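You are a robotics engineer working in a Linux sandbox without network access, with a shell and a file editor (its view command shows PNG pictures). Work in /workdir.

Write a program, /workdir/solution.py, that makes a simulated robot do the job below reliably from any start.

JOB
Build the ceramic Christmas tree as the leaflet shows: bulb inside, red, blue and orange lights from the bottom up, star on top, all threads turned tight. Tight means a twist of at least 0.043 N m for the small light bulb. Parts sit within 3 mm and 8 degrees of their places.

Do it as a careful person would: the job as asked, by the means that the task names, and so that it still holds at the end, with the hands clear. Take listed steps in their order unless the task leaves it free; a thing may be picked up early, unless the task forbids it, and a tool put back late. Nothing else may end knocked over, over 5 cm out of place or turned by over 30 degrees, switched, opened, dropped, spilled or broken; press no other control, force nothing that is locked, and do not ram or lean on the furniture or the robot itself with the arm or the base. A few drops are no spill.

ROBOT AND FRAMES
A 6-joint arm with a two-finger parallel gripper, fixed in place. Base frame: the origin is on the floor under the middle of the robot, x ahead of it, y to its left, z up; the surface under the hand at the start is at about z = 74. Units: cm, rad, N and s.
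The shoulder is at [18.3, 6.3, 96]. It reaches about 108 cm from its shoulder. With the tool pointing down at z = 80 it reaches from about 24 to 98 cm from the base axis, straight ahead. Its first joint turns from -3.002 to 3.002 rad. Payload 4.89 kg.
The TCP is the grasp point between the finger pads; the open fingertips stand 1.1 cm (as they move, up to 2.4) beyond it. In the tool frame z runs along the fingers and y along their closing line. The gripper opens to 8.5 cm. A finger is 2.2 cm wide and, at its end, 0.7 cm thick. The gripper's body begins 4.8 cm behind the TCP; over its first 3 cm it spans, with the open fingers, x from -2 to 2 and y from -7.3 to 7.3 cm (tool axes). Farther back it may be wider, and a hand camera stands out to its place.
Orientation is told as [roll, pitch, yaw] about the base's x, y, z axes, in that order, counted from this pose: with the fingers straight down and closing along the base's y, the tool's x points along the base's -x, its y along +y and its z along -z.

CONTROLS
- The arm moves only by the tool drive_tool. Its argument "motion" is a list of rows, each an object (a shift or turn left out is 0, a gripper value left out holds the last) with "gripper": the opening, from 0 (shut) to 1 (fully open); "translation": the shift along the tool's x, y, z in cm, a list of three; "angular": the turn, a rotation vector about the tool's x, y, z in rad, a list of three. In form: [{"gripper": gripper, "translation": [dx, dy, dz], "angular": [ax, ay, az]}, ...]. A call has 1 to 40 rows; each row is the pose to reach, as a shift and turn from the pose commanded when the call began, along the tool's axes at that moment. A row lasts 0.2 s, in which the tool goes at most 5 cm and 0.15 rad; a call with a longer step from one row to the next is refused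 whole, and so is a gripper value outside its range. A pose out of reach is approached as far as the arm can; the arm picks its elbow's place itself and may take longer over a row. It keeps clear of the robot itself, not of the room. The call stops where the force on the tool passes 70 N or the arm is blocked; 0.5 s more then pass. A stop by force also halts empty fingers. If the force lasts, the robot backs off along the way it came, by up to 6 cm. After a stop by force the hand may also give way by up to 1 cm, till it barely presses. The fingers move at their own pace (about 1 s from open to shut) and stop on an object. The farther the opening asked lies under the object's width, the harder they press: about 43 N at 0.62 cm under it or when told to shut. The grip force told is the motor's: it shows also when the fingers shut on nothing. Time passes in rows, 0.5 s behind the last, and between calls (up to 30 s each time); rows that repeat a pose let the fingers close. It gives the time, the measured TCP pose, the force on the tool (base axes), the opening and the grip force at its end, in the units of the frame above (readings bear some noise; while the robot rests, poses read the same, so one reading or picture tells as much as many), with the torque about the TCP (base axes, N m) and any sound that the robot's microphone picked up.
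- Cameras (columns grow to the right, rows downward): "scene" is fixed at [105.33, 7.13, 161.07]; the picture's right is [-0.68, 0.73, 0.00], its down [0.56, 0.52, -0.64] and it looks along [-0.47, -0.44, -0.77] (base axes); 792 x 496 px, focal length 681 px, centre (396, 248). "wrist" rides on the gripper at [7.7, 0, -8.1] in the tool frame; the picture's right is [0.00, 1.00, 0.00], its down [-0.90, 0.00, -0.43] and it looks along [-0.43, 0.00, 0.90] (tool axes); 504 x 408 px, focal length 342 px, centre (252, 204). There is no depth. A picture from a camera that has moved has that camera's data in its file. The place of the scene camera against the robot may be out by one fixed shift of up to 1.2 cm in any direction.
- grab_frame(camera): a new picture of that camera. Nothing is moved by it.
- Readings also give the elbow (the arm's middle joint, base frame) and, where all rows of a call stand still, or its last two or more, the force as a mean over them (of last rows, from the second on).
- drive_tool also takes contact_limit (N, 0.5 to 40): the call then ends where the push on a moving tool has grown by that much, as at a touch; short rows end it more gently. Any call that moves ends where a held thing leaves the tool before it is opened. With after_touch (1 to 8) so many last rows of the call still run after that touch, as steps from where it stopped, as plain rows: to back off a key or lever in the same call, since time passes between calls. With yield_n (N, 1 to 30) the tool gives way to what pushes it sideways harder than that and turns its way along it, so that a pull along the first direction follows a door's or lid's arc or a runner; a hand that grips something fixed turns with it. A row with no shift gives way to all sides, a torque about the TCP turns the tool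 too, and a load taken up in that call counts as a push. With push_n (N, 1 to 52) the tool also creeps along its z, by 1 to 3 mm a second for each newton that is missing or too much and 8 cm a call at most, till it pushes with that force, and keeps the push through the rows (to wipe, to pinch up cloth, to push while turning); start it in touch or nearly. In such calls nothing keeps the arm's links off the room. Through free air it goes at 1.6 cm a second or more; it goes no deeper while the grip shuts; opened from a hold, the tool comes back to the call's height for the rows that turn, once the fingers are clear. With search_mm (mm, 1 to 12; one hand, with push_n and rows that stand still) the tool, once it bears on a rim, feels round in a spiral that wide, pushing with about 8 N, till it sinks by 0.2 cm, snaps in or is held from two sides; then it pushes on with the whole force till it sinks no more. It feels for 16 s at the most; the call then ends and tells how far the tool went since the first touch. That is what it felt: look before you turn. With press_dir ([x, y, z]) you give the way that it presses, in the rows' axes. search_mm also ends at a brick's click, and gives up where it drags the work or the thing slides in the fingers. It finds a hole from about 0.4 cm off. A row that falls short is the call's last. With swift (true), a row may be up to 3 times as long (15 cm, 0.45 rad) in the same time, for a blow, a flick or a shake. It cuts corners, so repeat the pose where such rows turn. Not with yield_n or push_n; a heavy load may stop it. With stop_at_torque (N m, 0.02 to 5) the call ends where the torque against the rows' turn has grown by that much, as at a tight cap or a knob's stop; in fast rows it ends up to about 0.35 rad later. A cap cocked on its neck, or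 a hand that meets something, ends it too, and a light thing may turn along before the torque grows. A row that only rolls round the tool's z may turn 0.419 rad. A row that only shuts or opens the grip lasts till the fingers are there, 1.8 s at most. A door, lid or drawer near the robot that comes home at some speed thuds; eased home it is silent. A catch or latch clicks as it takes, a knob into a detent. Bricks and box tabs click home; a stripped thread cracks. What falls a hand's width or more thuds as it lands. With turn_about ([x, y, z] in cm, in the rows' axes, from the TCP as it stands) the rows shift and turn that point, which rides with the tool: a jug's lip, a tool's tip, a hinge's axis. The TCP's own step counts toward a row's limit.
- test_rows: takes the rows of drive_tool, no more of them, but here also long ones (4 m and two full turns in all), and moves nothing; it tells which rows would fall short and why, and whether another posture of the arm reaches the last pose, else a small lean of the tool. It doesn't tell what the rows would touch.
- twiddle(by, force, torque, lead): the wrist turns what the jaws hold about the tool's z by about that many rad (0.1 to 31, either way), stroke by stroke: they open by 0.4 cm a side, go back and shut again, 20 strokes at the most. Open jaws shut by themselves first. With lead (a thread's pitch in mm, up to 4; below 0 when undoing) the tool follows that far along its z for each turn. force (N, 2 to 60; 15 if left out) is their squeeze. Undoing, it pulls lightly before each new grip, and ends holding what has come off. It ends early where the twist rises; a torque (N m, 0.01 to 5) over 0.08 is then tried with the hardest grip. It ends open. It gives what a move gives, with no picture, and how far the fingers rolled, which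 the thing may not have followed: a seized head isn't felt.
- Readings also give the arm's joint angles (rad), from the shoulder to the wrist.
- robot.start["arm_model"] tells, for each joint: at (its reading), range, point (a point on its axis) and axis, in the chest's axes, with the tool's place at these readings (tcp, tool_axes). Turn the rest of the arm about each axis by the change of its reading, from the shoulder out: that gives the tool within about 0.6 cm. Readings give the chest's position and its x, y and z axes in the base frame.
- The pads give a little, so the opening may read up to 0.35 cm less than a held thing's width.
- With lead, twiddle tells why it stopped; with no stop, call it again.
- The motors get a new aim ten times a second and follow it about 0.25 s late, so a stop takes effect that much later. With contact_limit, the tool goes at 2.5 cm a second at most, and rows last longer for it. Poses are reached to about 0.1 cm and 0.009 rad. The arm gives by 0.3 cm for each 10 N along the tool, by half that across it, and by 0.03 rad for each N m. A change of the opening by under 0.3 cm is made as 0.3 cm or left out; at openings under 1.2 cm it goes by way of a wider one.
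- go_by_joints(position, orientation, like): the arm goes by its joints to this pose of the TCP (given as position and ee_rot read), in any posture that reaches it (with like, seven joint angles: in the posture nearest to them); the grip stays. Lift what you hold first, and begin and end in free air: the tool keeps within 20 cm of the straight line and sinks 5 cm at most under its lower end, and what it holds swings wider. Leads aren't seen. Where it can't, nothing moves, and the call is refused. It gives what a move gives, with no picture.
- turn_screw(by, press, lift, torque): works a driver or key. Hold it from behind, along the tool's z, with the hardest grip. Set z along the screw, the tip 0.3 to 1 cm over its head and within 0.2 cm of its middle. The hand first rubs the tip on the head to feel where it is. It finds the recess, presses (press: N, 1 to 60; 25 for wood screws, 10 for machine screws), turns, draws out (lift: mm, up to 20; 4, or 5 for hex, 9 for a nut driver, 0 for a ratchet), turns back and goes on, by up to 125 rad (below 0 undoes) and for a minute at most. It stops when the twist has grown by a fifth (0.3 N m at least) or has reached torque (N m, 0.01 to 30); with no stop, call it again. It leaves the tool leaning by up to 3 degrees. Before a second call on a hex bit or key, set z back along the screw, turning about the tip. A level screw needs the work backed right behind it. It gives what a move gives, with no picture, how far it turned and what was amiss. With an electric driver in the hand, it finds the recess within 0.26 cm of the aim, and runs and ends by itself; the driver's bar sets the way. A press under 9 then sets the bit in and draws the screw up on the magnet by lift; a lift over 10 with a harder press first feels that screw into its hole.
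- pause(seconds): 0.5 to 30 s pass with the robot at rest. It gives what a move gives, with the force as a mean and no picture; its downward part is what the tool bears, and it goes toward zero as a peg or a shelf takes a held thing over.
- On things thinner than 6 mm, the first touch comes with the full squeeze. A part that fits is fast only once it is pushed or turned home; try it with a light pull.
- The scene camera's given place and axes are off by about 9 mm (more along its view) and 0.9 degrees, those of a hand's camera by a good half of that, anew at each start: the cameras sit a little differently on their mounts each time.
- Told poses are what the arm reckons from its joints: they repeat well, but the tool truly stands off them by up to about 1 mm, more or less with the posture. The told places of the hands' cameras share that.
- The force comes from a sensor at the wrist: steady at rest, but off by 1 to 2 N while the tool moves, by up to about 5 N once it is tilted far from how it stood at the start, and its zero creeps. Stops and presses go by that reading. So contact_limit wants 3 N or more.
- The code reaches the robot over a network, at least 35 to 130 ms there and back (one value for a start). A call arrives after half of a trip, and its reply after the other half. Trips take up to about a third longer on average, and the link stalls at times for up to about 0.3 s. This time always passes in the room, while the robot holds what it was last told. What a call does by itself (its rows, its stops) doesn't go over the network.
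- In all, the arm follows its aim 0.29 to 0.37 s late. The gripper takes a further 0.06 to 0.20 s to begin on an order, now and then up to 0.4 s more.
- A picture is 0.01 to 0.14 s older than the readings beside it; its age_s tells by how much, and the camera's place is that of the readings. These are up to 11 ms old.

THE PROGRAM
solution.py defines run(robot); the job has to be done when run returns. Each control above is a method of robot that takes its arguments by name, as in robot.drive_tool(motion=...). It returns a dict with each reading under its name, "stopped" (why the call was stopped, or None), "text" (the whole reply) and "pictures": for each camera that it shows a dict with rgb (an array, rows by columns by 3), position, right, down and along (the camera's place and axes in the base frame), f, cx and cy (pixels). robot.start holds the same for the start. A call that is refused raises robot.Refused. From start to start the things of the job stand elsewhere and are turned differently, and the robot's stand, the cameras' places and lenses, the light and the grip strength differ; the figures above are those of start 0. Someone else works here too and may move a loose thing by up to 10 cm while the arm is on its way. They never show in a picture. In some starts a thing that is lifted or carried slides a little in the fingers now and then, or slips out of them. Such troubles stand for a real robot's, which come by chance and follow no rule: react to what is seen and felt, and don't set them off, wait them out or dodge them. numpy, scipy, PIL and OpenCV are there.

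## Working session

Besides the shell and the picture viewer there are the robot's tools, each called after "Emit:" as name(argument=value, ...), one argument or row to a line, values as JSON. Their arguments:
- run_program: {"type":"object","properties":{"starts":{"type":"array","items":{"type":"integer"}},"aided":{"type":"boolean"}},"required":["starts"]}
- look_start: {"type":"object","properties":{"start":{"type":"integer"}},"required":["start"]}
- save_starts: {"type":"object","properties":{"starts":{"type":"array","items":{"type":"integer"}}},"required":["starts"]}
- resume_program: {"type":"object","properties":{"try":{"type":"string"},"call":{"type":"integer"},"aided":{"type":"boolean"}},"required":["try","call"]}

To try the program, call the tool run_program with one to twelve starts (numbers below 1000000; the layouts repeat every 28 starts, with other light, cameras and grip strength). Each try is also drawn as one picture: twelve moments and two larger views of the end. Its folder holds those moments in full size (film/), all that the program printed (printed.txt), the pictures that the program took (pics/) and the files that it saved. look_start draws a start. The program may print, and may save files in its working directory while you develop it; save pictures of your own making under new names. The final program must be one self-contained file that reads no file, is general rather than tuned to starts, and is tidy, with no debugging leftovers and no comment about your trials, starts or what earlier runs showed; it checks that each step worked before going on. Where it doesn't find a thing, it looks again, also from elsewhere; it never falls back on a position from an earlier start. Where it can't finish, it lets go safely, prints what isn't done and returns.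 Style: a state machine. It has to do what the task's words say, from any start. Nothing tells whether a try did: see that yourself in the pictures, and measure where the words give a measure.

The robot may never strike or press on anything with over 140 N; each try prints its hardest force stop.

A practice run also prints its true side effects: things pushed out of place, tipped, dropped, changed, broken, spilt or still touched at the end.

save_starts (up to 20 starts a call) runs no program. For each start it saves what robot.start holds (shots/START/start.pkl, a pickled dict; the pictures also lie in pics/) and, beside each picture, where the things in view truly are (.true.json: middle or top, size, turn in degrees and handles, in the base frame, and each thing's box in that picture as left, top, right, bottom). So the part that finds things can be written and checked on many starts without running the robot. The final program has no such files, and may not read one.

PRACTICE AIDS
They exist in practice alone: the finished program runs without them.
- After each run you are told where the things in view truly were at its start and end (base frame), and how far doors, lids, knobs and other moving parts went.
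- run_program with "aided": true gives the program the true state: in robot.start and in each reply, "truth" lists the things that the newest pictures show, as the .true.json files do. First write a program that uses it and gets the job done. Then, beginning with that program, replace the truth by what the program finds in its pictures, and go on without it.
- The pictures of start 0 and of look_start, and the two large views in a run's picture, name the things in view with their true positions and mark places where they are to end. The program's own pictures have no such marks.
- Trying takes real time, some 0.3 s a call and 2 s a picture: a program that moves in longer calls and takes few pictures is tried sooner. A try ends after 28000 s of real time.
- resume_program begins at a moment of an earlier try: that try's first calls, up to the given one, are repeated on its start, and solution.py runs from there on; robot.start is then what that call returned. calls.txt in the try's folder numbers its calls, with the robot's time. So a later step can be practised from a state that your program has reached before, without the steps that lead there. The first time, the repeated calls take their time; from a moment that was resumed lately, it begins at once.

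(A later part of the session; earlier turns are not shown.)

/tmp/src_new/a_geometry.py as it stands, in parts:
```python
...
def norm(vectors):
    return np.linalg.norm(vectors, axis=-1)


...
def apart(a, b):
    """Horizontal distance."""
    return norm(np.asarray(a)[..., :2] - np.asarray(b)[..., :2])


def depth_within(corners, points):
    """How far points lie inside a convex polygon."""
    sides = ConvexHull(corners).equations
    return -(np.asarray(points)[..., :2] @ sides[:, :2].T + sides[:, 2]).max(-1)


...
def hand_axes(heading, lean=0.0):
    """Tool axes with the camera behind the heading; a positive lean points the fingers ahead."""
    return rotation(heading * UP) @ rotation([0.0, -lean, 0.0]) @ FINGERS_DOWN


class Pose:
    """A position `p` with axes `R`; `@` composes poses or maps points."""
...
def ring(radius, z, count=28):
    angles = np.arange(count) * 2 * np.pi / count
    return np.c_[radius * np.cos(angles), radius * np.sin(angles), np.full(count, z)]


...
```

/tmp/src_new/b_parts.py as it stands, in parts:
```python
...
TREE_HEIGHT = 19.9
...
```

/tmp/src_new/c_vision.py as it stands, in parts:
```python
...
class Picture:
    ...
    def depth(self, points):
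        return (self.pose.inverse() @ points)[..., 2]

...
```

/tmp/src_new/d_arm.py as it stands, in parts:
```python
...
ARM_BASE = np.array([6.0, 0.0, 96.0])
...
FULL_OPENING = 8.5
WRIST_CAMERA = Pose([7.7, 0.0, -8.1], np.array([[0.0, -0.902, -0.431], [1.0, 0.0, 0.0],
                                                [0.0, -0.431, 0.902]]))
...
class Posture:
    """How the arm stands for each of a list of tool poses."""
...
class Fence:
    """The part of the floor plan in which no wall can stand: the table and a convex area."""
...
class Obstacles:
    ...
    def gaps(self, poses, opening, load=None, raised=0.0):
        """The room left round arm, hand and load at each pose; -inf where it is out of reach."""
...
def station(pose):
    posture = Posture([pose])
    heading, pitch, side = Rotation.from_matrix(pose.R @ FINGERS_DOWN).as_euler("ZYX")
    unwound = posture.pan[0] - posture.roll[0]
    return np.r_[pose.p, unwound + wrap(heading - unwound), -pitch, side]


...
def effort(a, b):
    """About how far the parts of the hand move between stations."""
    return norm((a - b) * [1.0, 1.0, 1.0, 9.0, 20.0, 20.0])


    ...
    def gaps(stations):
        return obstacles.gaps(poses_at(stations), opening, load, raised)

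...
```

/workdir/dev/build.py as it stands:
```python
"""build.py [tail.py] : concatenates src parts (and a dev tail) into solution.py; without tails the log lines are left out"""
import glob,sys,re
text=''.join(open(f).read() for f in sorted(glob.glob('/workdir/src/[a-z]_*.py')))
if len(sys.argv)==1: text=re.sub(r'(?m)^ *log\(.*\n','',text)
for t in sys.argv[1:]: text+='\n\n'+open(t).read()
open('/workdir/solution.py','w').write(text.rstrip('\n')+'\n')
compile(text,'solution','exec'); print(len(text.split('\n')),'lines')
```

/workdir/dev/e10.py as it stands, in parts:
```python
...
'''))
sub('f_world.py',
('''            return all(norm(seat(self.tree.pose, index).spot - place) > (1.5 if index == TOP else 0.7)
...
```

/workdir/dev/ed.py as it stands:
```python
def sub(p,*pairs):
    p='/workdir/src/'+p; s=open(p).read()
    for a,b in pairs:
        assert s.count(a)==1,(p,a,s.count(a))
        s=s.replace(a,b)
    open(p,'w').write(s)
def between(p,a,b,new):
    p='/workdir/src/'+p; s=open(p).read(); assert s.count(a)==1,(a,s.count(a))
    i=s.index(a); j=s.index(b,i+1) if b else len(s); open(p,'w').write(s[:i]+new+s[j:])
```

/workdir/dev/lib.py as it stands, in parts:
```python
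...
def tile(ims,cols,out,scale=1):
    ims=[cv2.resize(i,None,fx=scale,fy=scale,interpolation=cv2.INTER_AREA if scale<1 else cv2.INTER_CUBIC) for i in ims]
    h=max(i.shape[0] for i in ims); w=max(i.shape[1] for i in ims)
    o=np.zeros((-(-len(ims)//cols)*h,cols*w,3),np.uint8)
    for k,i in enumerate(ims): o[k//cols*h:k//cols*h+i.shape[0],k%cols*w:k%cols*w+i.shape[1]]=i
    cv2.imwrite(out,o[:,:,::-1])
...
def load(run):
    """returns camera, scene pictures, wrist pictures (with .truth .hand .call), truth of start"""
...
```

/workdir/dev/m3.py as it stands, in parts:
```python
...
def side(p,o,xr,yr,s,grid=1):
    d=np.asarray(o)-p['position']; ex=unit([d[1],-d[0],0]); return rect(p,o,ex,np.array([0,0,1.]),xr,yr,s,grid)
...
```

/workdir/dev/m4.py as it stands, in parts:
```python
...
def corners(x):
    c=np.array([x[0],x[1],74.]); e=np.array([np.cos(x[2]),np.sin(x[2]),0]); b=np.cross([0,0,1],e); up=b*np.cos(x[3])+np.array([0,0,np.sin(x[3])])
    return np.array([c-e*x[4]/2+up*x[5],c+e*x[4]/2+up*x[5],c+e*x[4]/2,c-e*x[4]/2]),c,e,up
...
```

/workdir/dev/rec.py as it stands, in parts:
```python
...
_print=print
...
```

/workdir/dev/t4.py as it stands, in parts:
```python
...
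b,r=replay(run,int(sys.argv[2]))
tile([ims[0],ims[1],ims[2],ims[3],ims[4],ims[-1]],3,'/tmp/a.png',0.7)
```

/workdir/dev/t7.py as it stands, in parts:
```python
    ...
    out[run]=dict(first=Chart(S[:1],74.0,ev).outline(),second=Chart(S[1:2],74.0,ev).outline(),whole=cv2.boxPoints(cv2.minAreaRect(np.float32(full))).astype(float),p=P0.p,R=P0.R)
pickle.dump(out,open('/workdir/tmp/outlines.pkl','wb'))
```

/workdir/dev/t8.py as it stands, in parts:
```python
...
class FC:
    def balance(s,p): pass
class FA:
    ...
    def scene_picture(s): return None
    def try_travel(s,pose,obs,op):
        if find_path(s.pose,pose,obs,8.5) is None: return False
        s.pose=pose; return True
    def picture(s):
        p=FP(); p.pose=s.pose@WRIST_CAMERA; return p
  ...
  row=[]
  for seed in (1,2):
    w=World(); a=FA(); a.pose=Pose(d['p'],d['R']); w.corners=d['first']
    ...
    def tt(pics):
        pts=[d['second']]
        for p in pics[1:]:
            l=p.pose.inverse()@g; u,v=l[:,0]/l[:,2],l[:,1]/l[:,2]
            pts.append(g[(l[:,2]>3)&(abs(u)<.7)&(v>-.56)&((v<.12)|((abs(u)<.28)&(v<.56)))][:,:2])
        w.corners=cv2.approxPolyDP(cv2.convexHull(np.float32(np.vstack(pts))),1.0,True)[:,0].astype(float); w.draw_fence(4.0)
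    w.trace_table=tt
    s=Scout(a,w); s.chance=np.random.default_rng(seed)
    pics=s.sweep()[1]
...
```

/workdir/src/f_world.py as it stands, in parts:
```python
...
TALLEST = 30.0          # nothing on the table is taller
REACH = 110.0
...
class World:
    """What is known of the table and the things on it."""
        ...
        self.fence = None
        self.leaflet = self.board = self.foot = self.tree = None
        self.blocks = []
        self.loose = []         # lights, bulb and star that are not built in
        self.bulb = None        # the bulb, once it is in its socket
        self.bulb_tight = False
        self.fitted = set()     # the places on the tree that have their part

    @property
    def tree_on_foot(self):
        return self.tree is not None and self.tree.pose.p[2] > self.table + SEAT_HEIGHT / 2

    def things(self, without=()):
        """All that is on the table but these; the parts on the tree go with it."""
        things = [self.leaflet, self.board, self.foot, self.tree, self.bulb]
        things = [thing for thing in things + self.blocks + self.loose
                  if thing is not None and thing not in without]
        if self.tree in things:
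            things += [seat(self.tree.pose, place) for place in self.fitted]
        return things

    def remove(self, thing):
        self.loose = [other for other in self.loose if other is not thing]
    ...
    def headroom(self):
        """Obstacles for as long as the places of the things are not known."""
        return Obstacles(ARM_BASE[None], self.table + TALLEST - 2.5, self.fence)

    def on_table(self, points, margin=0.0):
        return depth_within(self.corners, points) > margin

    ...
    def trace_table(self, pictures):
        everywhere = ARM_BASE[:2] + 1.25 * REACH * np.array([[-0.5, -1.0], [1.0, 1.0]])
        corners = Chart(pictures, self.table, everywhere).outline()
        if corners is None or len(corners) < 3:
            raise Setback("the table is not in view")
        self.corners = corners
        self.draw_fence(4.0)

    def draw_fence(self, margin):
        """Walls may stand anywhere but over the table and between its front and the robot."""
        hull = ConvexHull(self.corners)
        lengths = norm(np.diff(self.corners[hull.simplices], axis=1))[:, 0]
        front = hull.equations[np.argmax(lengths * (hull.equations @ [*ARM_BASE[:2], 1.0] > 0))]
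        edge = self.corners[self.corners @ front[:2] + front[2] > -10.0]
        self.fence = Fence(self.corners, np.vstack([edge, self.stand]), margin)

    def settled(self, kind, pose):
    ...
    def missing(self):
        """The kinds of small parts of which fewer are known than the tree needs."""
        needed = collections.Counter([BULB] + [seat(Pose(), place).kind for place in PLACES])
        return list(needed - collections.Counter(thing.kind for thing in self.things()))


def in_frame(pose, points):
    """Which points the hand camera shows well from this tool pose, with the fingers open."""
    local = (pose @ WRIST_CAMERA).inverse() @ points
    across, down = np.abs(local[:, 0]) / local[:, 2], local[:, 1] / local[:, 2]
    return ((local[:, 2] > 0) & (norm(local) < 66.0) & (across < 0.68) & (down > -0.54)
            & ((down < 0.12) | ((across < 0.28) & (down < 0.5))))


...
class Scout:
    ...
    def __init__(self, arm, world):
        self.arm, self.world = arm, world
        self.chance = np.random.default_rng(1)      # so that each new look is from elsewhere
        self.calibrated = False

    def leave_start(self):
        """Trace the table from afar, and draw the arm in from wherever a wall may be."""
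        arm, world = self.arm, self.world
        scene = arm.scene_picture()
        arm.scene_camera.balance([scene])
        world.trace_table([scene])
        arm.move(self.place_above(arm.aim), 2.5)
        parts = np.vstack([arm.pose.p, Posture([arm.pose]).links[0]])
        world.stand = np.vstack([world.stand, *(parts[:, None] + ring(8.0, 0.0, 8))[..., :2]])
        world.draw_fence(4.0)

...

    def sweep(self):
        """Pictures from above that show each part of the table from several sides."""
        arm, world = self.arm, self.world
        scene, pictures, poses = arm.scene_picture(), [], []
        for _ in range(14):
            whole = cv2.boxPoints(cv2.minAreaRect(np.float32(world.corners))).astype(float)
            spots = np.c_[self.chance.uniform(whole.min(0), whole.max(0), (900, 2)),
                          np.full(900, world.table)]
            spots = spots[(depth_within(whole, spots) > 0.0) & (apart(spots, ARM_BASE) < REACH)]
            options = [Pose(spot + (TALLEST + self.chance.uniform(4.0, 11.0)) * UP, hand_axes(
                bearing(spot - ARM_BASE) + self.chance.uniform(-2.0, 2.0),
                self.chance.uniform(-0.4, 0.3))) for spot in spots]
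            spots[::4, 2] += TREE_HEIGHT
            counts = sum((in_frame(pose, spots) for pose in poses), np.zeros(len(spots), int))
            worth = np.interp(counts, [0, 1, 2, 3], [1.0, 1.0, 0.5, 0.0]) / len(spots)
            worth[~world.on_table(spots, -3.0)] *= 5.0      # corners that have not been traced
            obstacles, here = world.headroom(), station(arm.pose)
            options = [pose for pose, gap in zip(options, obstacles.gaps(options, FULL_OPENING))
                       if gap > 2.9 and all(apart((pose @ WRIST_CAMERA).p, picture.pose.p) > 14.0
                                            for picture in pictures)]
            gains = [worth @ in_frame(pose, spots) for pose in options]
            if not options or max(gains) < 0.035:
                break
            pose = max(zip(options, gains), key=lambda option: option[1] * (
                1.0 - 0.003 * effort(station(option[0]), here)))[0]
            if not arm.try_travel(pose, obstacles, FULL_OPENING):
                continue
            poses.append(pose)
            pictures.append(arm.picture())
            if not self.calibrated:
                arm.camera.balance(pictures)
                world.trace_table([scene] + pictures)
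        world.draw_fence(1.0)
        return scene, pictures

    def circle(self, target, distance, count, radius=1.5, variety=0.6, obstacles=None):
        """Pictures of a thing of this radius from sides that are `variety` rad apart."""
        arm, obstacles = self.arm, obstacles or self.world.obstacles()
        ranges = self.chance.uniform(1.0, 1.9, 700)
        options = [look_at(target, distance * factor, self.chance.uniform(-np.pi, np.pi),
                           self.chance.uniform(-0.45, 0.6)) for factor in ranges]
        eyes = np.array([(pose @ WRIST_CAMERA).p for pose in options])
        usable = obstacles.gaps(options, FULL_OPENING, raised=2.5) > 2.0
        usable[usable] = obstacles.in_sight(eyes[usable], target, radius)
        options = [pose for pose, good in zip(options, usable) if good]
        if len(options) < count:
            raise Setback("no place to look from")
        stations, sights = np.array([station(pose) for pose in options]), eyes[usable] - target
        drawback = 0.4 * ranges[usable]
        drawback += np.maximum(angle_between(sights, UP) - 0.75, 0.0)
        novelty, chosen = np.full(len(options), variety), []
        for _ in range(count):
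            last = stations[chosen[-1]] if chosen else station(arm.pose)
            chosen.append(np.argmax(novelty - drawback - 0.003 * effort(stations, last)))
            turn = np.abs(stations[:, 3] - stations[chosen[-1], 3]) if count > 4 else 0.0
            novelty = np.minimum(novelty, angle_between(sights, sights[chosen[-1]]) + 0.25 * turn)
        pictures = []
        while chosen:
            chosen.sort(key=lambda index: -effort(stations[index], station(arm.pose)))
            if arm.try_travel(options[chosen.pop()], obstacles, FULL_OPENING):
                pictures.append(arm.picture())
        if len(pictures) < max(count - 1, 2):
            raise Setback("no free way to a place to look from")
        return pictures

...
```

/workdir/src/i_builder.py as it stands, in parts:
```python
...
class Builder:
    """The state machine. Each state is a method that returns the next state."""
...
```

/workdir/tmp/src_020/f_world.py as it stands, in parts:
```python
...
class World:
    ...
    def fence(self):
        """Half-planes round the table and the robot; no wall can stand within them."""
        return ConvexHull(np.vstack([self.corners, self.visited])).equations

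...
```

```bash
cd /workdir/dev; cp ../src/f_world.py /tmp/f_world_old.py; python - <<'E'
from ed import *
between('f_world.py','    def sweep(self):','    def circle(self','''    def sweep(self):
        """Pictures from above that show each part of the table from several sides."""
        arm, world = self.arm, self.world
        scene, pictures, poses = arm.scene_picture(), [], []
        for _ in range(14):
            pose = self.next_overview(poses)
            if pose is None:
                break
            if not arm.try_travel(pose, world.headroom(), FULL_OPENING):
                continue
            poses.append(pose)
            pictures.append(arm.picture())
            if not self.calibrated:
                arm.camera.balance(pictures)
            self.overviews = self.overviews[-24:] + pictures[-1:]
            world.trace_table([scene] + self.overviews)
        world.draw_fence(1.0)
        return scene, pictures

    def next_overview(self, poses):
        """The tool pose that adds most to what these show of the table; None if none adds much."""
        world, uniform = self.world, self.chance.uniform
        whole = cv2.boxPoints(cv2.minAreaRect(np.float32(world.corners))).astype(float)
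        spots = np.c_[uniform(whole.min(0), whole.max(0), (900, 2)), np.full(900, world.table)]
        spots = spots[(depth_within(whole, spots) > 0.0) & (apart(spots, ARM_BASE) < REACH)]
        spots[::4, 2] += TREE_HEIGHT
        counts = sum((in_frame(pose, spots) for pose in poses), np.zeros(len(spots), int))
        worth = np.interp(counts, [0, 1, 2, 3], [1.0, 1.0, 0.5, 0.0]) / len(spots)
        worth[~world.on_table(spots, -3.0)] *= 5.0      # corners that have not been traced

        places = ARM_BASE + uniform(-90.0, 90.0, (6000, 3))
        places[:, 2] = world.table + TALLEST + uniform(4.0, 11.0, len(places))
        options = [Pose(place, hand_axes(uniform(-np.pi, np.pi), uniform(-0.4, 0.45)))
                   for place in places[world.fence.depth(places) > 4.0]]
        eyes = [(pose @ WRIST_CAMERA).p for pose in poses]
        options = [pose for pose, gap in zip(options, world.headroom().gaps(options, FULL_OPENING))
                   if gap > 2.9 and all(apart((pose @ WRIST_CAMERA).p, eye) > 14.0 for eye in eyes)]
        gains, here = [worth @ in_frame(pose, spots) for pose in options], station(self.arm.pose)
        if not options or max(gains) < 0.035:
            return None
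        return max(zip(options, gains), key=lambda option: option[1] * (
            1.0 - 0.003 * effort(station(option[0]), here)))[0]

''')
sub('f_world.py',("""        self.calibrated = False

    def leave""","""        self.calibrated = False
        self.overviews = []     # the pictures from which the table is traced

    def leave"""))
E
sed -n '/def sweep/,/def circle/p' ../src/f_world.py | tail -5; time (python t8.py 0 > /tmp/o1.txt 2>&1 & python t8.py 1 > /tmp/o2.txt 2>&1; wait); cat /tmp/o1.txt /tmp/o2.txt | paste - - -
```

```text
            return None
        return max(zip(options, gains), key=lambda option: option[1] * (
            1.0 - 0.003 * effort(station(option[0]), here)))[0]

    def circle(self, target, distance, count, radius=1.5, variety=0.6, obstacles=None):
041_start177 [(13, 3), (13, 0)]	041_start156 [(12, 0), (10, 1)]	041_start106 [(13, 0), (13, 0)]
040_start130 [(12, 0), (12, 0)]	033_start114 [(11, 0), (12, 0)]	027_start38 [(11, 0), (14, 0)]
027_start36 [(14, 0), (14, 0)]	027_start34 [(12, 0), (11, 0)]	027_start32 [(14, 1), (14, 0)]
027_start30 [(11, 1), (14, 0)]	027_start28 [(12, 0), (14, 0)]	026_start16 [(13, 0), (12, 0)]
025_start24 [(12, 1), (11, 0)]	025_start21 [(12, 0), (14, 0)]	025_start18 [(11, 2), (12, 0)]
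025_start13 [(13, 0), (14, 0)]	022_start6 [(5, 1), (11, 0)]	022_start10 [(12, 0), (14, 2)]
019_start4 [(13, 0), (13, 0)]	041_start161 [(8, 1), (3, 7)]	041_start125 [(14, 0), (14, 0)]
041_start100 [(12, 0), (12, 0)]	033_start132 [(12, 0), (11, 0)]	032_start105 [(11, 0), (13, 2)]
027_start37 [(13, 0), (4, 0)]	027_start35 [(12, 0), (11, 2)]	027_start33 [(13, 3), (12, 0)]
027_start31 [(14, 0), (14, 0)]	027_start29 [(14, 0), (12, 0)]	027_start27 [(14, 0), (14, 1)]
025_start26 [(12, 0), (12, 0)]	025_start22 [(13, 1), (14, 1)]	025_start19 [(14, 0), (14, 0)]
025_start15 [(9, 0), (11, 0)]	024_start20 [(13, 0), (14, 1)]	022_start14 [(14, 0), (12, 1)]
022_start1 [(13, 1), (13, 1)]		
real	1m30.313s
user	2m40.897s
sys	0m2.350s
```

```bash
cd /workdir/dev; python - <<'E'
from ed import *
sub('f_world.py',("""        options = [Pose(place, hand_axes(uniform(-np.pi, np.pi), uniform(-0.4, 0.45)))
                   for place in places[world.fence.depth(places) > 4.0]]
""","""        places = places[(world.fence.depth(places) > 4.0) & (apart(places, ARM_BASE) > 35.0)]
        options = [Pose(place, hand_axes(uniform(-np.pi, np.pi), uniform(-0.4, 0.45)))
                   for place in places]
"""))
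E
sed -e 's/if find_path(s.pose,pose,obs,8.5) is None: return False/if find_path(s.pose,pose,obs,8.5) is None:\n            s.fails.append((np.round(station(s.pose),1).tolist(),obs.gaps([s.pose],8.5).round(1),np.round(station(pose),1).tolist())); return False/' -e 's/a=FA();/a=FA(); a.fails=[];/' -e 's/^    near=g/    if len(pics)<9: print("FEW",run,seed,len(pics),len(a.fails),a.fails[:2])\n    near=g/' -e 's/in (1,2)/in (1,2,3)/' t8.py > t9.py;  (python t9.py 0 > /tmp/o1.txt 2>&1 & python t9.py 1 > /tmp/o2.txt 2>&1; wait); grep -h FEW /tmp/o1.txt /tmp/o2.txt;  grep -hv FEW /tmp/o1.txt /tmp/o2.txt | cut -c5- | paste - - -
```

```text
FEW 033_start114 2 8 6 [([33.4, -19.3, 109.0, 0.0, -0.0, 0.0], array([-0.9]), [45.6, -58.9, 113.7, -1.4, -0.3, 0.0]), ([33.4, -19.3, 109.0, 0.0, -0.0, 0.0], array([-0.9]), [50.0, -24.9, 108.9, -1.8, 0.3, 0.0])]
FEW 033_start114 3 0 14 [([33.4, -19.3, 109.0, 0.0, -0.0, 0.0], array([-0.9]), [56.8, -50.8, 114.8, -1.1, -0.3, 0.0]), ([33.4, -19.3, 109.0, 0.0, -0.0, 0.0], array([-0.9]), [61.5, -48.7, 113.4, -1.7, -0.2, 0.0])]
FEW 022_start6 1 8 0 []
FEW 041_start161 1 1 13 [([77.2, -34.5, 113.1, -1.4, -0.0, 0.0], array([-6.4]), [46.3, -52.3, 114.4, -2.8, -0.2, -0.0]), ([77.2, -34.5, 113.1, -1.4, -0.0, 0.0], array([-6.4]), [50.1, -55.5, 115.0, -3.1, -0.3, 0.0])]
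start177 [(11, 1), (14, 0), (11, 1)]	start156 [(13, 0), (11, 0), (12, 0)]	start106 [(14, 0), (13, 0), (14, 0)]
start130 [(9, 1), (12, 0), (11, 0)]	start114 [(12, 0), (8, 2), (0, 8)]	start38 [(12, 2), (14, 1), (14, 2)]
start36 [(14, 0), (13, 6), (13, 0)]	start34 [(11, 0), (11, 1), (14, 0)]	start32 [(14, 0), (13, 0), (14, 0)]
start30 [(13, 0), (14, 0), (13, 0)]	start28 [(13, 0), (11, 2), (13, 1)]	start16 [(12, 0), (13, 0), (13, 0)]
start24 [(13, 0), (13, 0), (13, 1)]	start21 [(13, 0), (12, 0), (14, 0)]	start18 [(11, 0), (12, 2), (10, 0)]
start13 [(14, 0), (13, 2), (14, 0)]	start6 [(8, 1), (10, 0), (11, 0)]	start10 [(13, 1), (14, 0), (12, 3)]
start4 [(13, 0), (13, 0), (13, 0)]	start161 [(1, 5), (12, 4), (9, 1)]	start125 [(14, 1), (14, 0), (14, 0)]
start100 [(11, 0), (11, 0), (10, 0)]	start132 [(12, 0), (13, 0), (13, 1)]	start105 [(13, 0), (12, 0), (11, 0)]
start37 [(12, 0), (13, 0), (12, 0)]	start35 [(14, 0), (14, 0), (14, 0)]	start33 [(11, 0), (10, 0), (11, 1)]
start31 [(14, 0), (13, 0), (14, 0)]	start29 [(14, 0), (14, 0), (13, 0)]	start27 [(13, 1), (14, 0), (13, 1)]
start26 [(12, 0), (12, 0), (14, 0)]	start22 [(12, 1), (12, 1), (14, 1)]	start19 [(14, 0), (14, 0), (13, 0)]
start15 [(11, 2), (10, 0), (9, 0)]	start20 [(13, 0), (13, 0), (13, 0)]	start14 [(13, 0), (13, 2), (13, 1)]
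start1 [(12, 1), (13, 1), (11, 5)]		
```

```bash
cd /workdir/dev; python - <<'E'
from ed import *
sub('f_world.py',("""            if not arm.try_travel(pose, world.headroom(), FULL_OPENING):
                continue
""","""            if not arm.try_travel(pose, world.headroom(), FULL_OPENING):
                world.draw_fence(2.0)
                continue
"""),("""            self.overviews = self.overviews[-24:] + pictures[-1:]
            world.trace_table([scene] + self.overviews)
""","""            if len(self.overviews) < 40:
                self.overviews.append(pictures[-1])
                world.trace_table(self.overviews)
"""),("""        scene = arm.scene_picture()
        arm.scene_camera.balance([scene])
        world.trace_table([scene])
""","""        self.overviews = [arm.scene_picture()]
        arm.scene_camera.balance(self.overviews)
        world.trace_table(self.overviews)
"""))
E
sed -i -e "s/pts=\[d\['second'\]\]/pts=[d['first']]/" -e "s/s=Scout(a,w);/s=Scout(a,w); s.overviews=[None];/" t9.py;  (python t9.py 0 > /tmp/o1.txt 2>&1 & python t9.py 1 > /tmp/o2.txt 2>&1; wait); grep -h FEW /tmp/o1.txt /tmp/o2.txt;  grep -hv FEW /tmp/o1.txt /tmp/o2.txt | cut -c5- | paste - - -
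```

```text
FEW 022_start6 1 4 10 [([64.8, -45.5, 112.8, -1.6, -0.1, 0.0], array([-12.4]), [26.0, -74.5, 113.5, -2.5, 0.0, 0.0]), ([64.8, -45.5, 112.8, -1.6, -0.1, 0.0], array([-10.4]), [26.4, -70.0, 113.9, 0.0, -0.1, -0.0])]
FEW 041_start161 1 1 13 [([77.2, -34.5, 113.1, -1.4, -0.0, 0.0], array([-5.9]), [44.6, -50.4, 114.7, -2.3, -0.1, 0.0]), ([77.2, -34.5, 113.1, -1.4, -0.0, 0.0], array([-3.9]), [48.6, -55.7, 114.7, -3.1, -0.3, 0.0])]
FEW 027_start27 1 8 6 [([70.7, -37.7, 113.7, -1.3, -0.1, 0.0], array([3.]), [36.5, -70.5, 114.2, -4.0, 0.1, 0.0]), ([32.0, -66.7, 113.7, -4.0, 0.3, 0.0], array([3.]), [65.8, -20.7, 108.4, -0.5, 0.4, 0.0])]
FEW 027_start27 2 8 6 [([62.9, -25.4, 108.3, -1.1, 0.4, 0.0], array([3.]), [44.0, -63.6, 110.9, -3.4, 0.3, 0.0]), ([54.9, -58.3, 113.3, -2.1, -0.3, 0.0], array([1.3]), [46.5, -61.4, 108.7, -3.8, 0.3, 0.0])]
FEW 027_start27 3 2 12 [([68.5, -25.3, 108.4, -0.9, 0.3, 0.0], array([0.1]), [44.9, -69.4, 113.7, 0.5, -0.3, 0.0]), ([68.5, -25.3, 108.4, -0.9, 0.3, 0.0], array([2.1]), [44.5, -59.8, 114.8, -0.6, -0.3, 0.0])]
start177 [(12, 5), (14, 1), (11, 1)]	start156 [(13, 0), (10, 0), (11, 0)]	start106 [(13, 0), (13, 0), (14, 0)]
start130 [(10, 1), (11, 0), (13, 0)]	start114 [(11, 0), (12, 0), (11, 0)]	start38 [(12, 2), (13, 0), (13, 3)]
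start36 [(12, 0), (13, 0), (14, 0)]	start34 [(11, 0), (11, 1), (14, 0)]	start32 [(14, 0), (14, 0), (13, 0)]
start30 [(13, 1), (12, 1), (12, 1)]	start28 [(12, 0), (11, 0), (13, 0)]	start16 [(12, 0), (13, 0), (13, 0)]
start24 [(13, 0), (13, 0), (13, 1)]	start21 [(12, 0), (13, 0), (14, 0)]	start18 [(11, 5), (11, 0), (12, 1)]
start13 [(14, 0), (13, 0), (14, 0)]	start6 [(4, 1), (12, 0), (14, 0)]	start10 [(13, 1), (14, 0), (12, 3)]
start4 [(13, 0), (12, 0), (12, 2)]	start161 [(1, 5), (12, 0), (13, 0)]	start125 [(14, 0), (14, 0), (14, 2)]
start100 [(12, 0), (12, 0), (12, 0)]	start132 [(10, 3), (13, 0), (11, 5)]	start105 [(14, 0), (12, 0), (11, 0)]
start37 [(11, 0), (13, 0), (11, 0)]	start35 [(14, 0), (14, 1), (14, 1)]	start33 [(13, 0), (13, 0), (11, 0)]
start31 [(13, 1), (13, 1), (13, 1)]	start29 [(14, 0), (14, 0), (13, 0)]	start27 [(8, 1), (8, 1), (2, 1)]
start26 [(12, 0), (12, 0), (12, 0)]	start22 [(14, 0), (13, 0), (13, 0)]	start19 [(14, 0), (14, 0), (14, 0)]
start15 [(10, 0), (11, 0), (9, 0)]	start20 [(12, 0), (13, 0), (12, 0)]	start14 [(13, 0), (13, 2), (13, 1)]
start1 [(14, 0), (12, 0), (11, 0)]		
```

```bash
cd /workdir/dev; python - <<'E'
from ed import *
sub('f_world.py',("""        hull = ConvexHull(self.corners)
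        lengths = norm(np.diff(self.corners[hull.simplices], axis=1))[:, 0]
        front = hull.equations[np.argmax(lengths * (hull.equations @ [*ARM_BASE[:2], 1.0] > 0))]
        edge = self.corners[self.corners @ front[:2] + front[2] > -10.0]
        self.fence = Fence(self.corners, np.vstack([edge, self.stand]), margin)
""","""        sides = ConvexHull(self.corners).equations
        facing = sides[sides @ [*ARM_BASE[:2], 1.0] > 0]
        edges = [self.corners[self.corners @ side[:2] + side[2] > -10.0] for side in facing]
        front = max(edges, key=lambda edge: norm(np.ptp(edge, axis=0)), default=self.stand)
        self.fence = Fence(self.corners, np.vstack([front, self.stand]), margin)
"""))
E
(python t9.py 0 > /tmp/o1.txt 2>&1 & python t9.py 1 > /tmp/o2.txt 2>&1; wait); grep -h FEW /tmp/o1.txt /tmp/o2.txt;  grep -hv FEW /tmp/o1.txt /tmp/o2.txt | cut -c5- | paste - - -
cat > t10.py <<'E'
from lib import *
D=pickle.load(open('/workdir/tmp/outlines.pkl','rb'))
ims=[]
for run,d in D.items():
    w=World(); w.corners=d['first']; P=Pose(d['p'],d['R'])
    parts = np.vstack([P.p, Posture([P]).links[0]])
    w.stand = np.vstack([w.stand, *(parts[:, None] + ring(8.0, 0.0, 8))[..., :2]]); w.draw_fence(0.0)
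    im=np.dstack([(w.fence.depths>0).astype(np.uint8)*90]*3)
    f=lambda c:np.int32((c-Fence.CORNER)/.5)
    cv2.polylines(im,[f(d['whole'])],True,(0,255,0),2); cv2.polylines(im,[f(d['first'])],True,(255,0,255),2)
    im=np.ascontiguousarray(im[80:480,220:620][::-1]); cv2.putText(im,run[9:],(5,30),0,1,(255,255,0),2); ims.append(im)
tile(ims,8,'/tmp/a.png',0.5)
E
python t10.py
```

```text
FEW 027_start27 1 8 6 [([70.7, -37.7, 113.7, -1.3, -0.1, 0.0], array([3.]), [36.5, -70.5, 114.2, -4.0, 0.1, 0.0]), ([32.0, -66.7, 113.7, -4.0, 0.3, 0.0], array([3.]), [65.8, -20.7, 108.4, -0.5, 0.4, 0.0])]
FEW 027_start27 2 8 6 [([62.9, -25.4, 108.3, -1.1, 0.4, 0.0], array([3.]), [44.0, -63.6, 110.9, -3.4, 0.3, 0.0]), ([54.9, -58.3, 113.3, -2.1, -0.3, 0.0], array([1.3]), [46.5, -61.4, 108.7, -3.8, 0.3, 0.0])]
FEW 027_start27 3 2 12 [([68.5, -25.3, 108.4, -0.9, 0.3, 0.0], array([0.1]), [44.9, -69.4, 113.7, 0.5, -0.3, 0.0]), ([68.5, -25.3, 108.4, -0.9, 0.3, 0.0], array([2.1]), [44.5, -59.8, 114.8, -0.6, -0.3, 0.0])]
start177 [(12, 5), (14, 1), (11, 1)]	start156 [(13, 0), (10, 0), (11, 0)]	start106 [(13, 0), (13, 0), (14, 0)]
start130 [(10, 1), (11, 0), (13, 0)]	start114 [(11, 0), (12, 0), (11, 0)]	start38 [(12, 2), (13, 0), (13, 3)]
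start36 [(12, 0), (13, 0), (14, 0)]	start34 [(11, 0), (11, 1), (14, 0)]	start32 [(14, 0), (14, 0), (13, 0)]
start30 [(13, 1), (12, 1), (12, 1)]	start28 [(12, 0), (11, 0), (13, 0)]	start16 [(12, 0), (13, 0), (13, 0)]
start24 [(13, 0), (13, 0), (13, 1)]	start21 [(12, 0), (13, 0), (14, 0)]	start18 [(11, 5), (11, 0), (12, 1)]
start13 [(14, 2), (13, 0), (14, 0)]	start6 [(12, 1), (12, 0), (11, 0)]	start10 [(13, 1), (14, 0), (12, 3)]
start4 [(13, 0), (12, 0), (12, 2)]	start161 [(14, 0), (13, 0), (12, 4)]	start125 [(14, 0), (14, 0), (14, 2)]
start100 [(12, 0), (12, 0), (12, 0)]	start132 [(10, 3), (13, 0), (11, 5)]	start105 [(14, 0), (12, 0), (11, 0)]
start37 [(11, 0), (13, 0), (11, 0)]	start35 [(14, 0), (14, 1), (14, 1)]	start33 [(13, 0), (13, 0), (11, 0)]
start31 [(13, 1), (13, 1), (13, 1)]	start29 [(14, 0), (12, 0), (13, 0)]	start27 [(8, 1), (8, 1), (2, 1)]
start26 [(12, 0), (12, 0), (12, 0)]	start22 [(14, 0), (13, 0), (13, 0)]	start19 [(14, 0), (14, 0), (14, 0)]
start15 [(10, 0), (11, 0), (9, 0)]	start20 [(12, 0), (13, 0), (12, 0)]	start14 [(13, 0), (13, 2), (13, 1)]
start1 [(14, 0), (12, 0), (11, 0)]		
```

View /tmp/a.png

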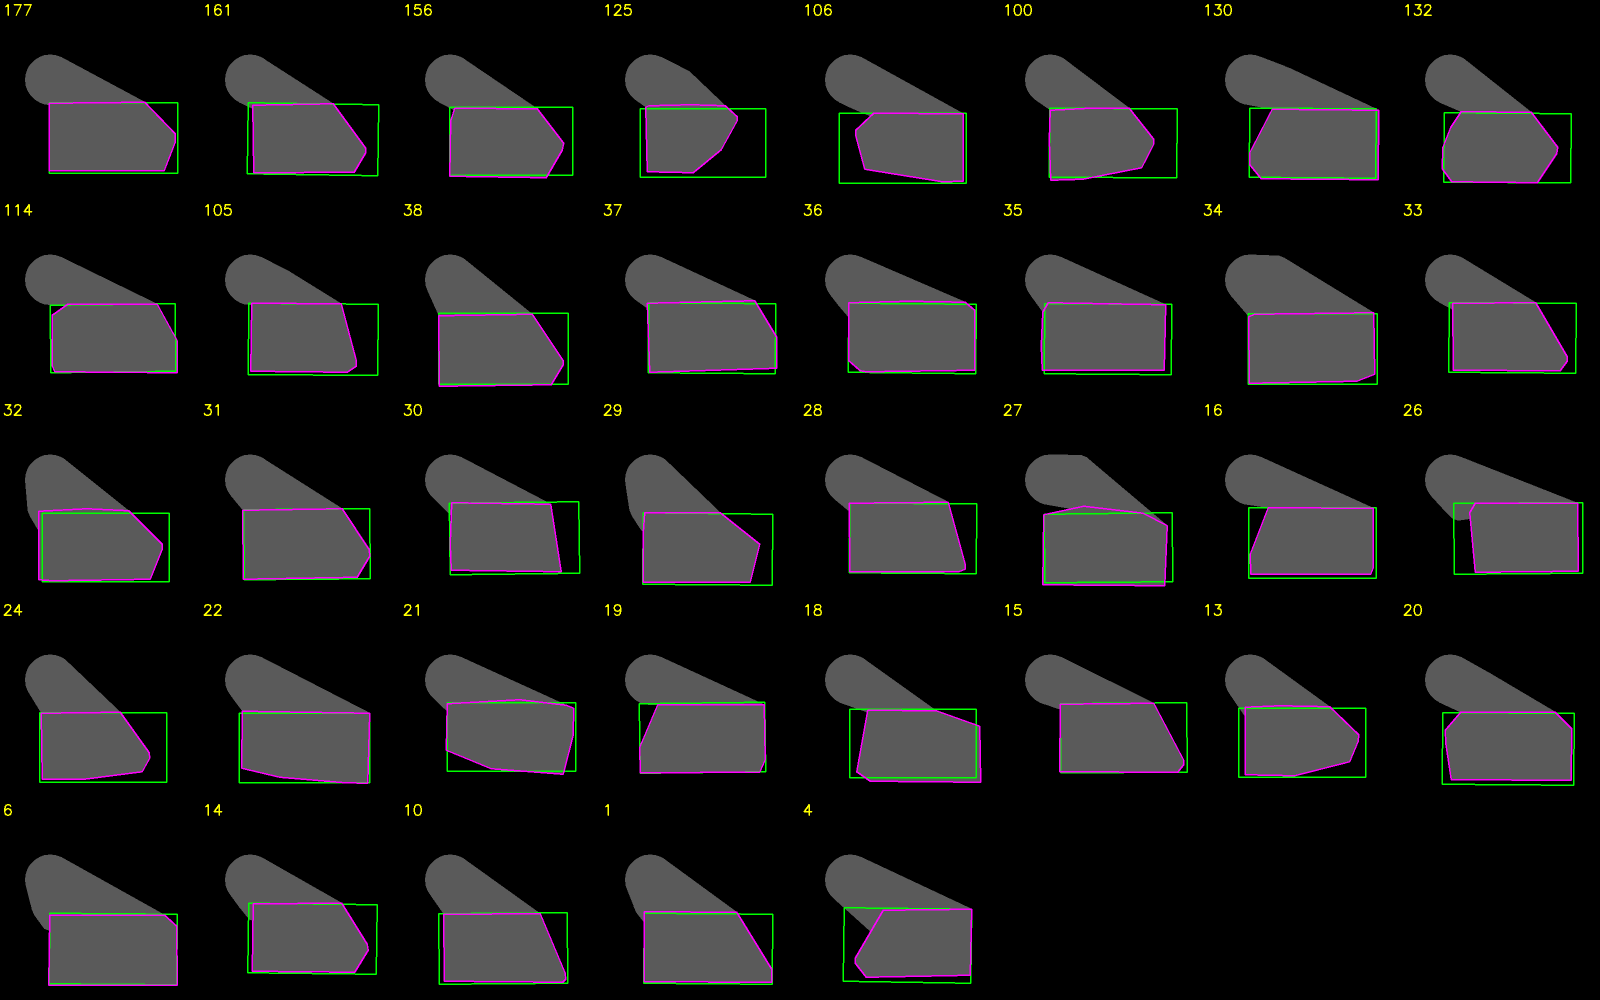

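```bash
cd /workdir/dev; python - <<'E'
from ed import *
sub('f_world.py',("""        sides = ConvexHull(self.corners).equations
""","""        sides = np.vstack([ConvexHull(shape).equations for shape in (self.corners, self.rectangle)])
"""),("""        world, uniform = self.world, self.chance.uniform
        whole = cv2.boxPoints(cv2.minAreaRect(np.float32(world.corners))).astype(float)
""","""        world, whole, uniform = self.world, self.world.rectangle, self.chance.uniform
"""),("""    def things(self, without=()):
""","""    @property
    def rectangle(self):
        \"\"\"The corners of the least rectangle round the table top, as far as it is traced.\"\"\"
        return cv2.boxPoints(cv2.minAreaRect(np.float32(self.corners))).astype(float)

    def things(self, without=()):
"""))
E
(python t9.py 0 > /tmp/o1.txt 2>&1 & python t9.py 1 > /tmp/o2.txt 2>&1; wait); grep -h FEW /tmp/o1.txt /tmp/o2.txt;  grep -hv FEW /tmp/o1.txt /tmp/o2.txt | cut -c5- | paste - - - | grep -E "t27|t161|t6 |t114"; cd ..; python dev/build.py /workdir/dev/rec.py; python dev/lint.py; cat dev/rec.py
```

```text
start130 [(10, 1), (11, 0), (13, 0)]	start114 [(11, 0), (12, 0), (11, 0)]	start38 [(12, 2), (13, 0), (13, 3)]
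start13 [(14, 2), (13, 0), (14, 0)]	start6 [(12, 1), (12, 0), (11, 0)]	start10 [(13, 1), (14, 0), (12, 3)]
start4 [(13, 0), (12, 0), (12, 2)]	start161 [(14, 0), (13, 0), (12, 4)]	start125 [(14, 0), (14, 0), (14, 2)]
start31 [(13, 1), (13, 1), (13, 1)]	start29 [(14, 0), (12, 0), (13, 0)]	start27 [(14, 1), (14, 2), (13, 1)]
2643 lines
slim unused {'s'}
undefined {'_pk', '_tm', '_tb'}
long 1153     log('calibrated', len(misses), 'median %.2f doubt %.3f' % (np.median(np.abs(misses)), doubt), state[:3], board.p[2] + state[8])
long 2157         log('held', load.kind.name, (seen @ (taken.inverse() @ frame.p) - frame.p) @ frame.R, 'turn', rotation_vector(seen.R @ taken.R.T) @ frame.R)
long 2200             log('insert', kind.name, 'lean', self.hold.lean, 'miss', miss[:2], 'sunk %.2f/%.2f' % (sunk, depth), 'now', (self.part.p - mouth)[:2], 'tilt %.2f' % self.part.tilt)
long 2253             log('twiddle', reply["fingers rolled"], reply["stopped"], arm.pose.p - hand.p, reply["ft_torque"])
long 2416         log('tree on foot', world.tree.pose.p - world.foot.pose.p, 'tilt %.3f' % world.tree.pose.tilt)
long 2427             log('tree on foot', world.tree.pose.p - world.foot.pose.p, 'tilt %.3f' % world.tree.pose.tilt)
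long 2620         s.r=robot; s.start=robot.start; s.Refused=robot.Refused; s.log=[('start',{},s.slim(robot.start))]; s.n=0
long 2624             rep['pictures']={k:{**v,'rgb':cv2.imencode('.png',np.ascontiguousarray(v['rgb']))[1]} for k,v in rep['pictures'].items()}
long 2634 def print(*a): log("!!",*a); _print("[%d]"%REC.n," ".join(map(str,a))[:(900 if a[0]=="EXC" else 90)] if a[0]!="EXC" else "EXC "+a[1][-300:])
long 2642     finally: REC.save(); open('log.txt','w').write('\n'.join(_LOG)+'\n'); _print('cpu %.0f calls %d'%(_tm.process_time()-t,REC.n))
import pickle as _pk, time as _tm, traceback as _tb
class Recorder:
    def __init__(s,robot):
        s.r=robot; s.start=robot.start; s.Refused=robot.Refused; s.log=[('start',{},s.slim(robot.start))]; s.n=0
    def slim(s,rep):
        rep=dict(rep)
        if rep.get('pictures'):
            rep['pictures']={k:{**v,'rgb':cv2.imencode('.png',np.ascontiguousarray(v['rgb']))[1]} for k,v in rep['pictures'].items()}
        return rep
    def __getattr__(s,name):
        def call(**kw):
            rep=getattr(s.r,name)(**kw); s.n+=1; s.log.append((name,kw,s.slim(rep))); return rep
        return call
    def save(s): _pk.dump(s.log,open('log.pkl','wb'))
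_LOG=[]
def log(*a): _LOG.append('[%d] '%REC.n+' '.join(str(x) for x in a))
_print=print
def print(*a): log("!!",*a); _print("[%d]"%REC.n," ".join(map(str,a))[:(900 if a[0]=="EXC" else 90)] if a[0]!="EXC" else "EXC "+a[1][-300:])
_run=run
def run(robot):
    global REC
    np.set_printoptions(precision=2,suppress=True,linewidth=170)
    REC=Recorder(robot); t=_tm.process_time()
    try: _run(REC)
    except Exception: print('EXC',_tb.format_exc())
    finally: REC.save(); open('log.txt','w').write('\n'.join(_LOG)+'\n'); _print('cpu %.0f calls %d'%(_tm.process_time()-t,REC.n))
```

```bash
cd /workdir; cat > dev/x_survey.py <<'E'
def _stop(self):
    w=self.world
    rect=w.rectangle
    _print('overviews',len(self.scout.overviews),'size',np.round(sorted(cv2.minAreaRect(np.float32(w.corners))[1])),'untraced',np.round(-depth_within(w.corners,rect)[apart(rect,ARM_BASE)<125]),'loose',len(w.loose),'missing',[k.name for k in w.missing()],'clock',REC.r.pause(seconds=0.5)['clock'])
    _print([l for l in _LOG if 'calibrated' in l])
    return None
Builder.decide=_stop
E
cat dev/rec.py dev/x_survey.py > /tmp/tail.py; python dev/build.py /tmp/tail.py
```

```text
2650 lines
```

Emit:
run_program(
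  starts=[106],
  aided=true,
)

```text
start 106: the program ran to its end; ended at 121 s after 58 calls; force stops 0; side effects: none; picture: runs/042_start106/film.png
truly, at the start (base frame, cm): ceramic tree foot middle [62.7, -44.1, 76.8], turned 114.0 degrees; ceramic tree middle [87.5, -57.6, 83.9], turned -178.0 degrees; red peg light middle [27.8, -62.2, 75.9], turned 103.0 degrees; red peg light middle [68.8, -60.2, 75.9], turned 163.0 degrees; red peg light middle [53.1, -58.4, 75.9], turned 36.0 degrees; red peg light middle [49.9, -66.2, 75.9], turned 77.0 degrees; blue peg light middle [43.6, -39.0, 75.9], turned -36.0 degrees; blue peg light middle [28.8, -82.3, 75.9], turned -83.0 degrees; blue peg light middle [74.8, -56.5, 75.9], turned 82.0 degrees; blue peg light middle [43.7, -52.4, 75.9], turned 74.0 degrees; orange peg light middle [18.1, -52.3, 75.9], turned -166.0 degrees; orange peg light middle [33.2, -40.3, 75.9], turned 4.0 degrees; orange peg light middle [45.0, -69.1, 75.9], turned 55.0 degrees; orange peg light middle [44.8, -43.4, 75.9], turned 117.0 degrees; tree star middle [35.3, -68.7, 78.1], turned -177.0 degrees; small light bulb middle [58.7, -60.5, 75.1], turned 153.0 degrees
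truly, at the end (base frame, cm): ceramic tree foot middle [62.7, -44.1, 76.8], turned 114.0 degrees; ceramic tree middle [87.5, -57.6, 83.9], turned -178.0 degrees; red peg light middle [27.8, -62.2, 75.9], turned 103.0 degrees; red peg light middle [68.8, -60.2, 75.9], turned 163.0 degrees; red peg light middle [53.1, -58.4, 75.9], turned 36.0 degrees; red peg light middle [49.9, -66.2, 75.9], turned 77.0 degrees; blue peg light middle [28.8, -82.3, 75.9], turned -83.0 degrees; blue peg light middle [74.8, -56.5, 75.9], turned 82.0 degrees; blue peg light middle [43.7, -52.4, 75.9], turned 74.0 degrees; orange peg light middle [18.1, -52.3, 75.9], turned -166.0 degrees; orange peg light middle [33.2, -40.3, 75.9], turned 4.0 degrees; orange peg light middle [45.0, -69.1, 75.9], turned 55.0 degrees; orange peg light middle [44.8, -43.4, 75.9], turned 117.0 degrees; tree star middle [35.3, -68.7, 78.1], turned -177.0 degrees; small light bulb middle [58.7, -60.5, 75.1], turned 153.0 degrees; peg light holder middle [31.5, -53.5, 75.0], turned 180.0 degrees
overviews 15 size [ 69. 127.] untraced [0. 0. 3.] loose 14 missing [] clock 120.6
['[51] calibrated 168 median 0.10 doubt 0.017 [0.21 0.12 1.69] 73.96933454365752']
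[57] The tree is built.
cpu 15 calls 57
```

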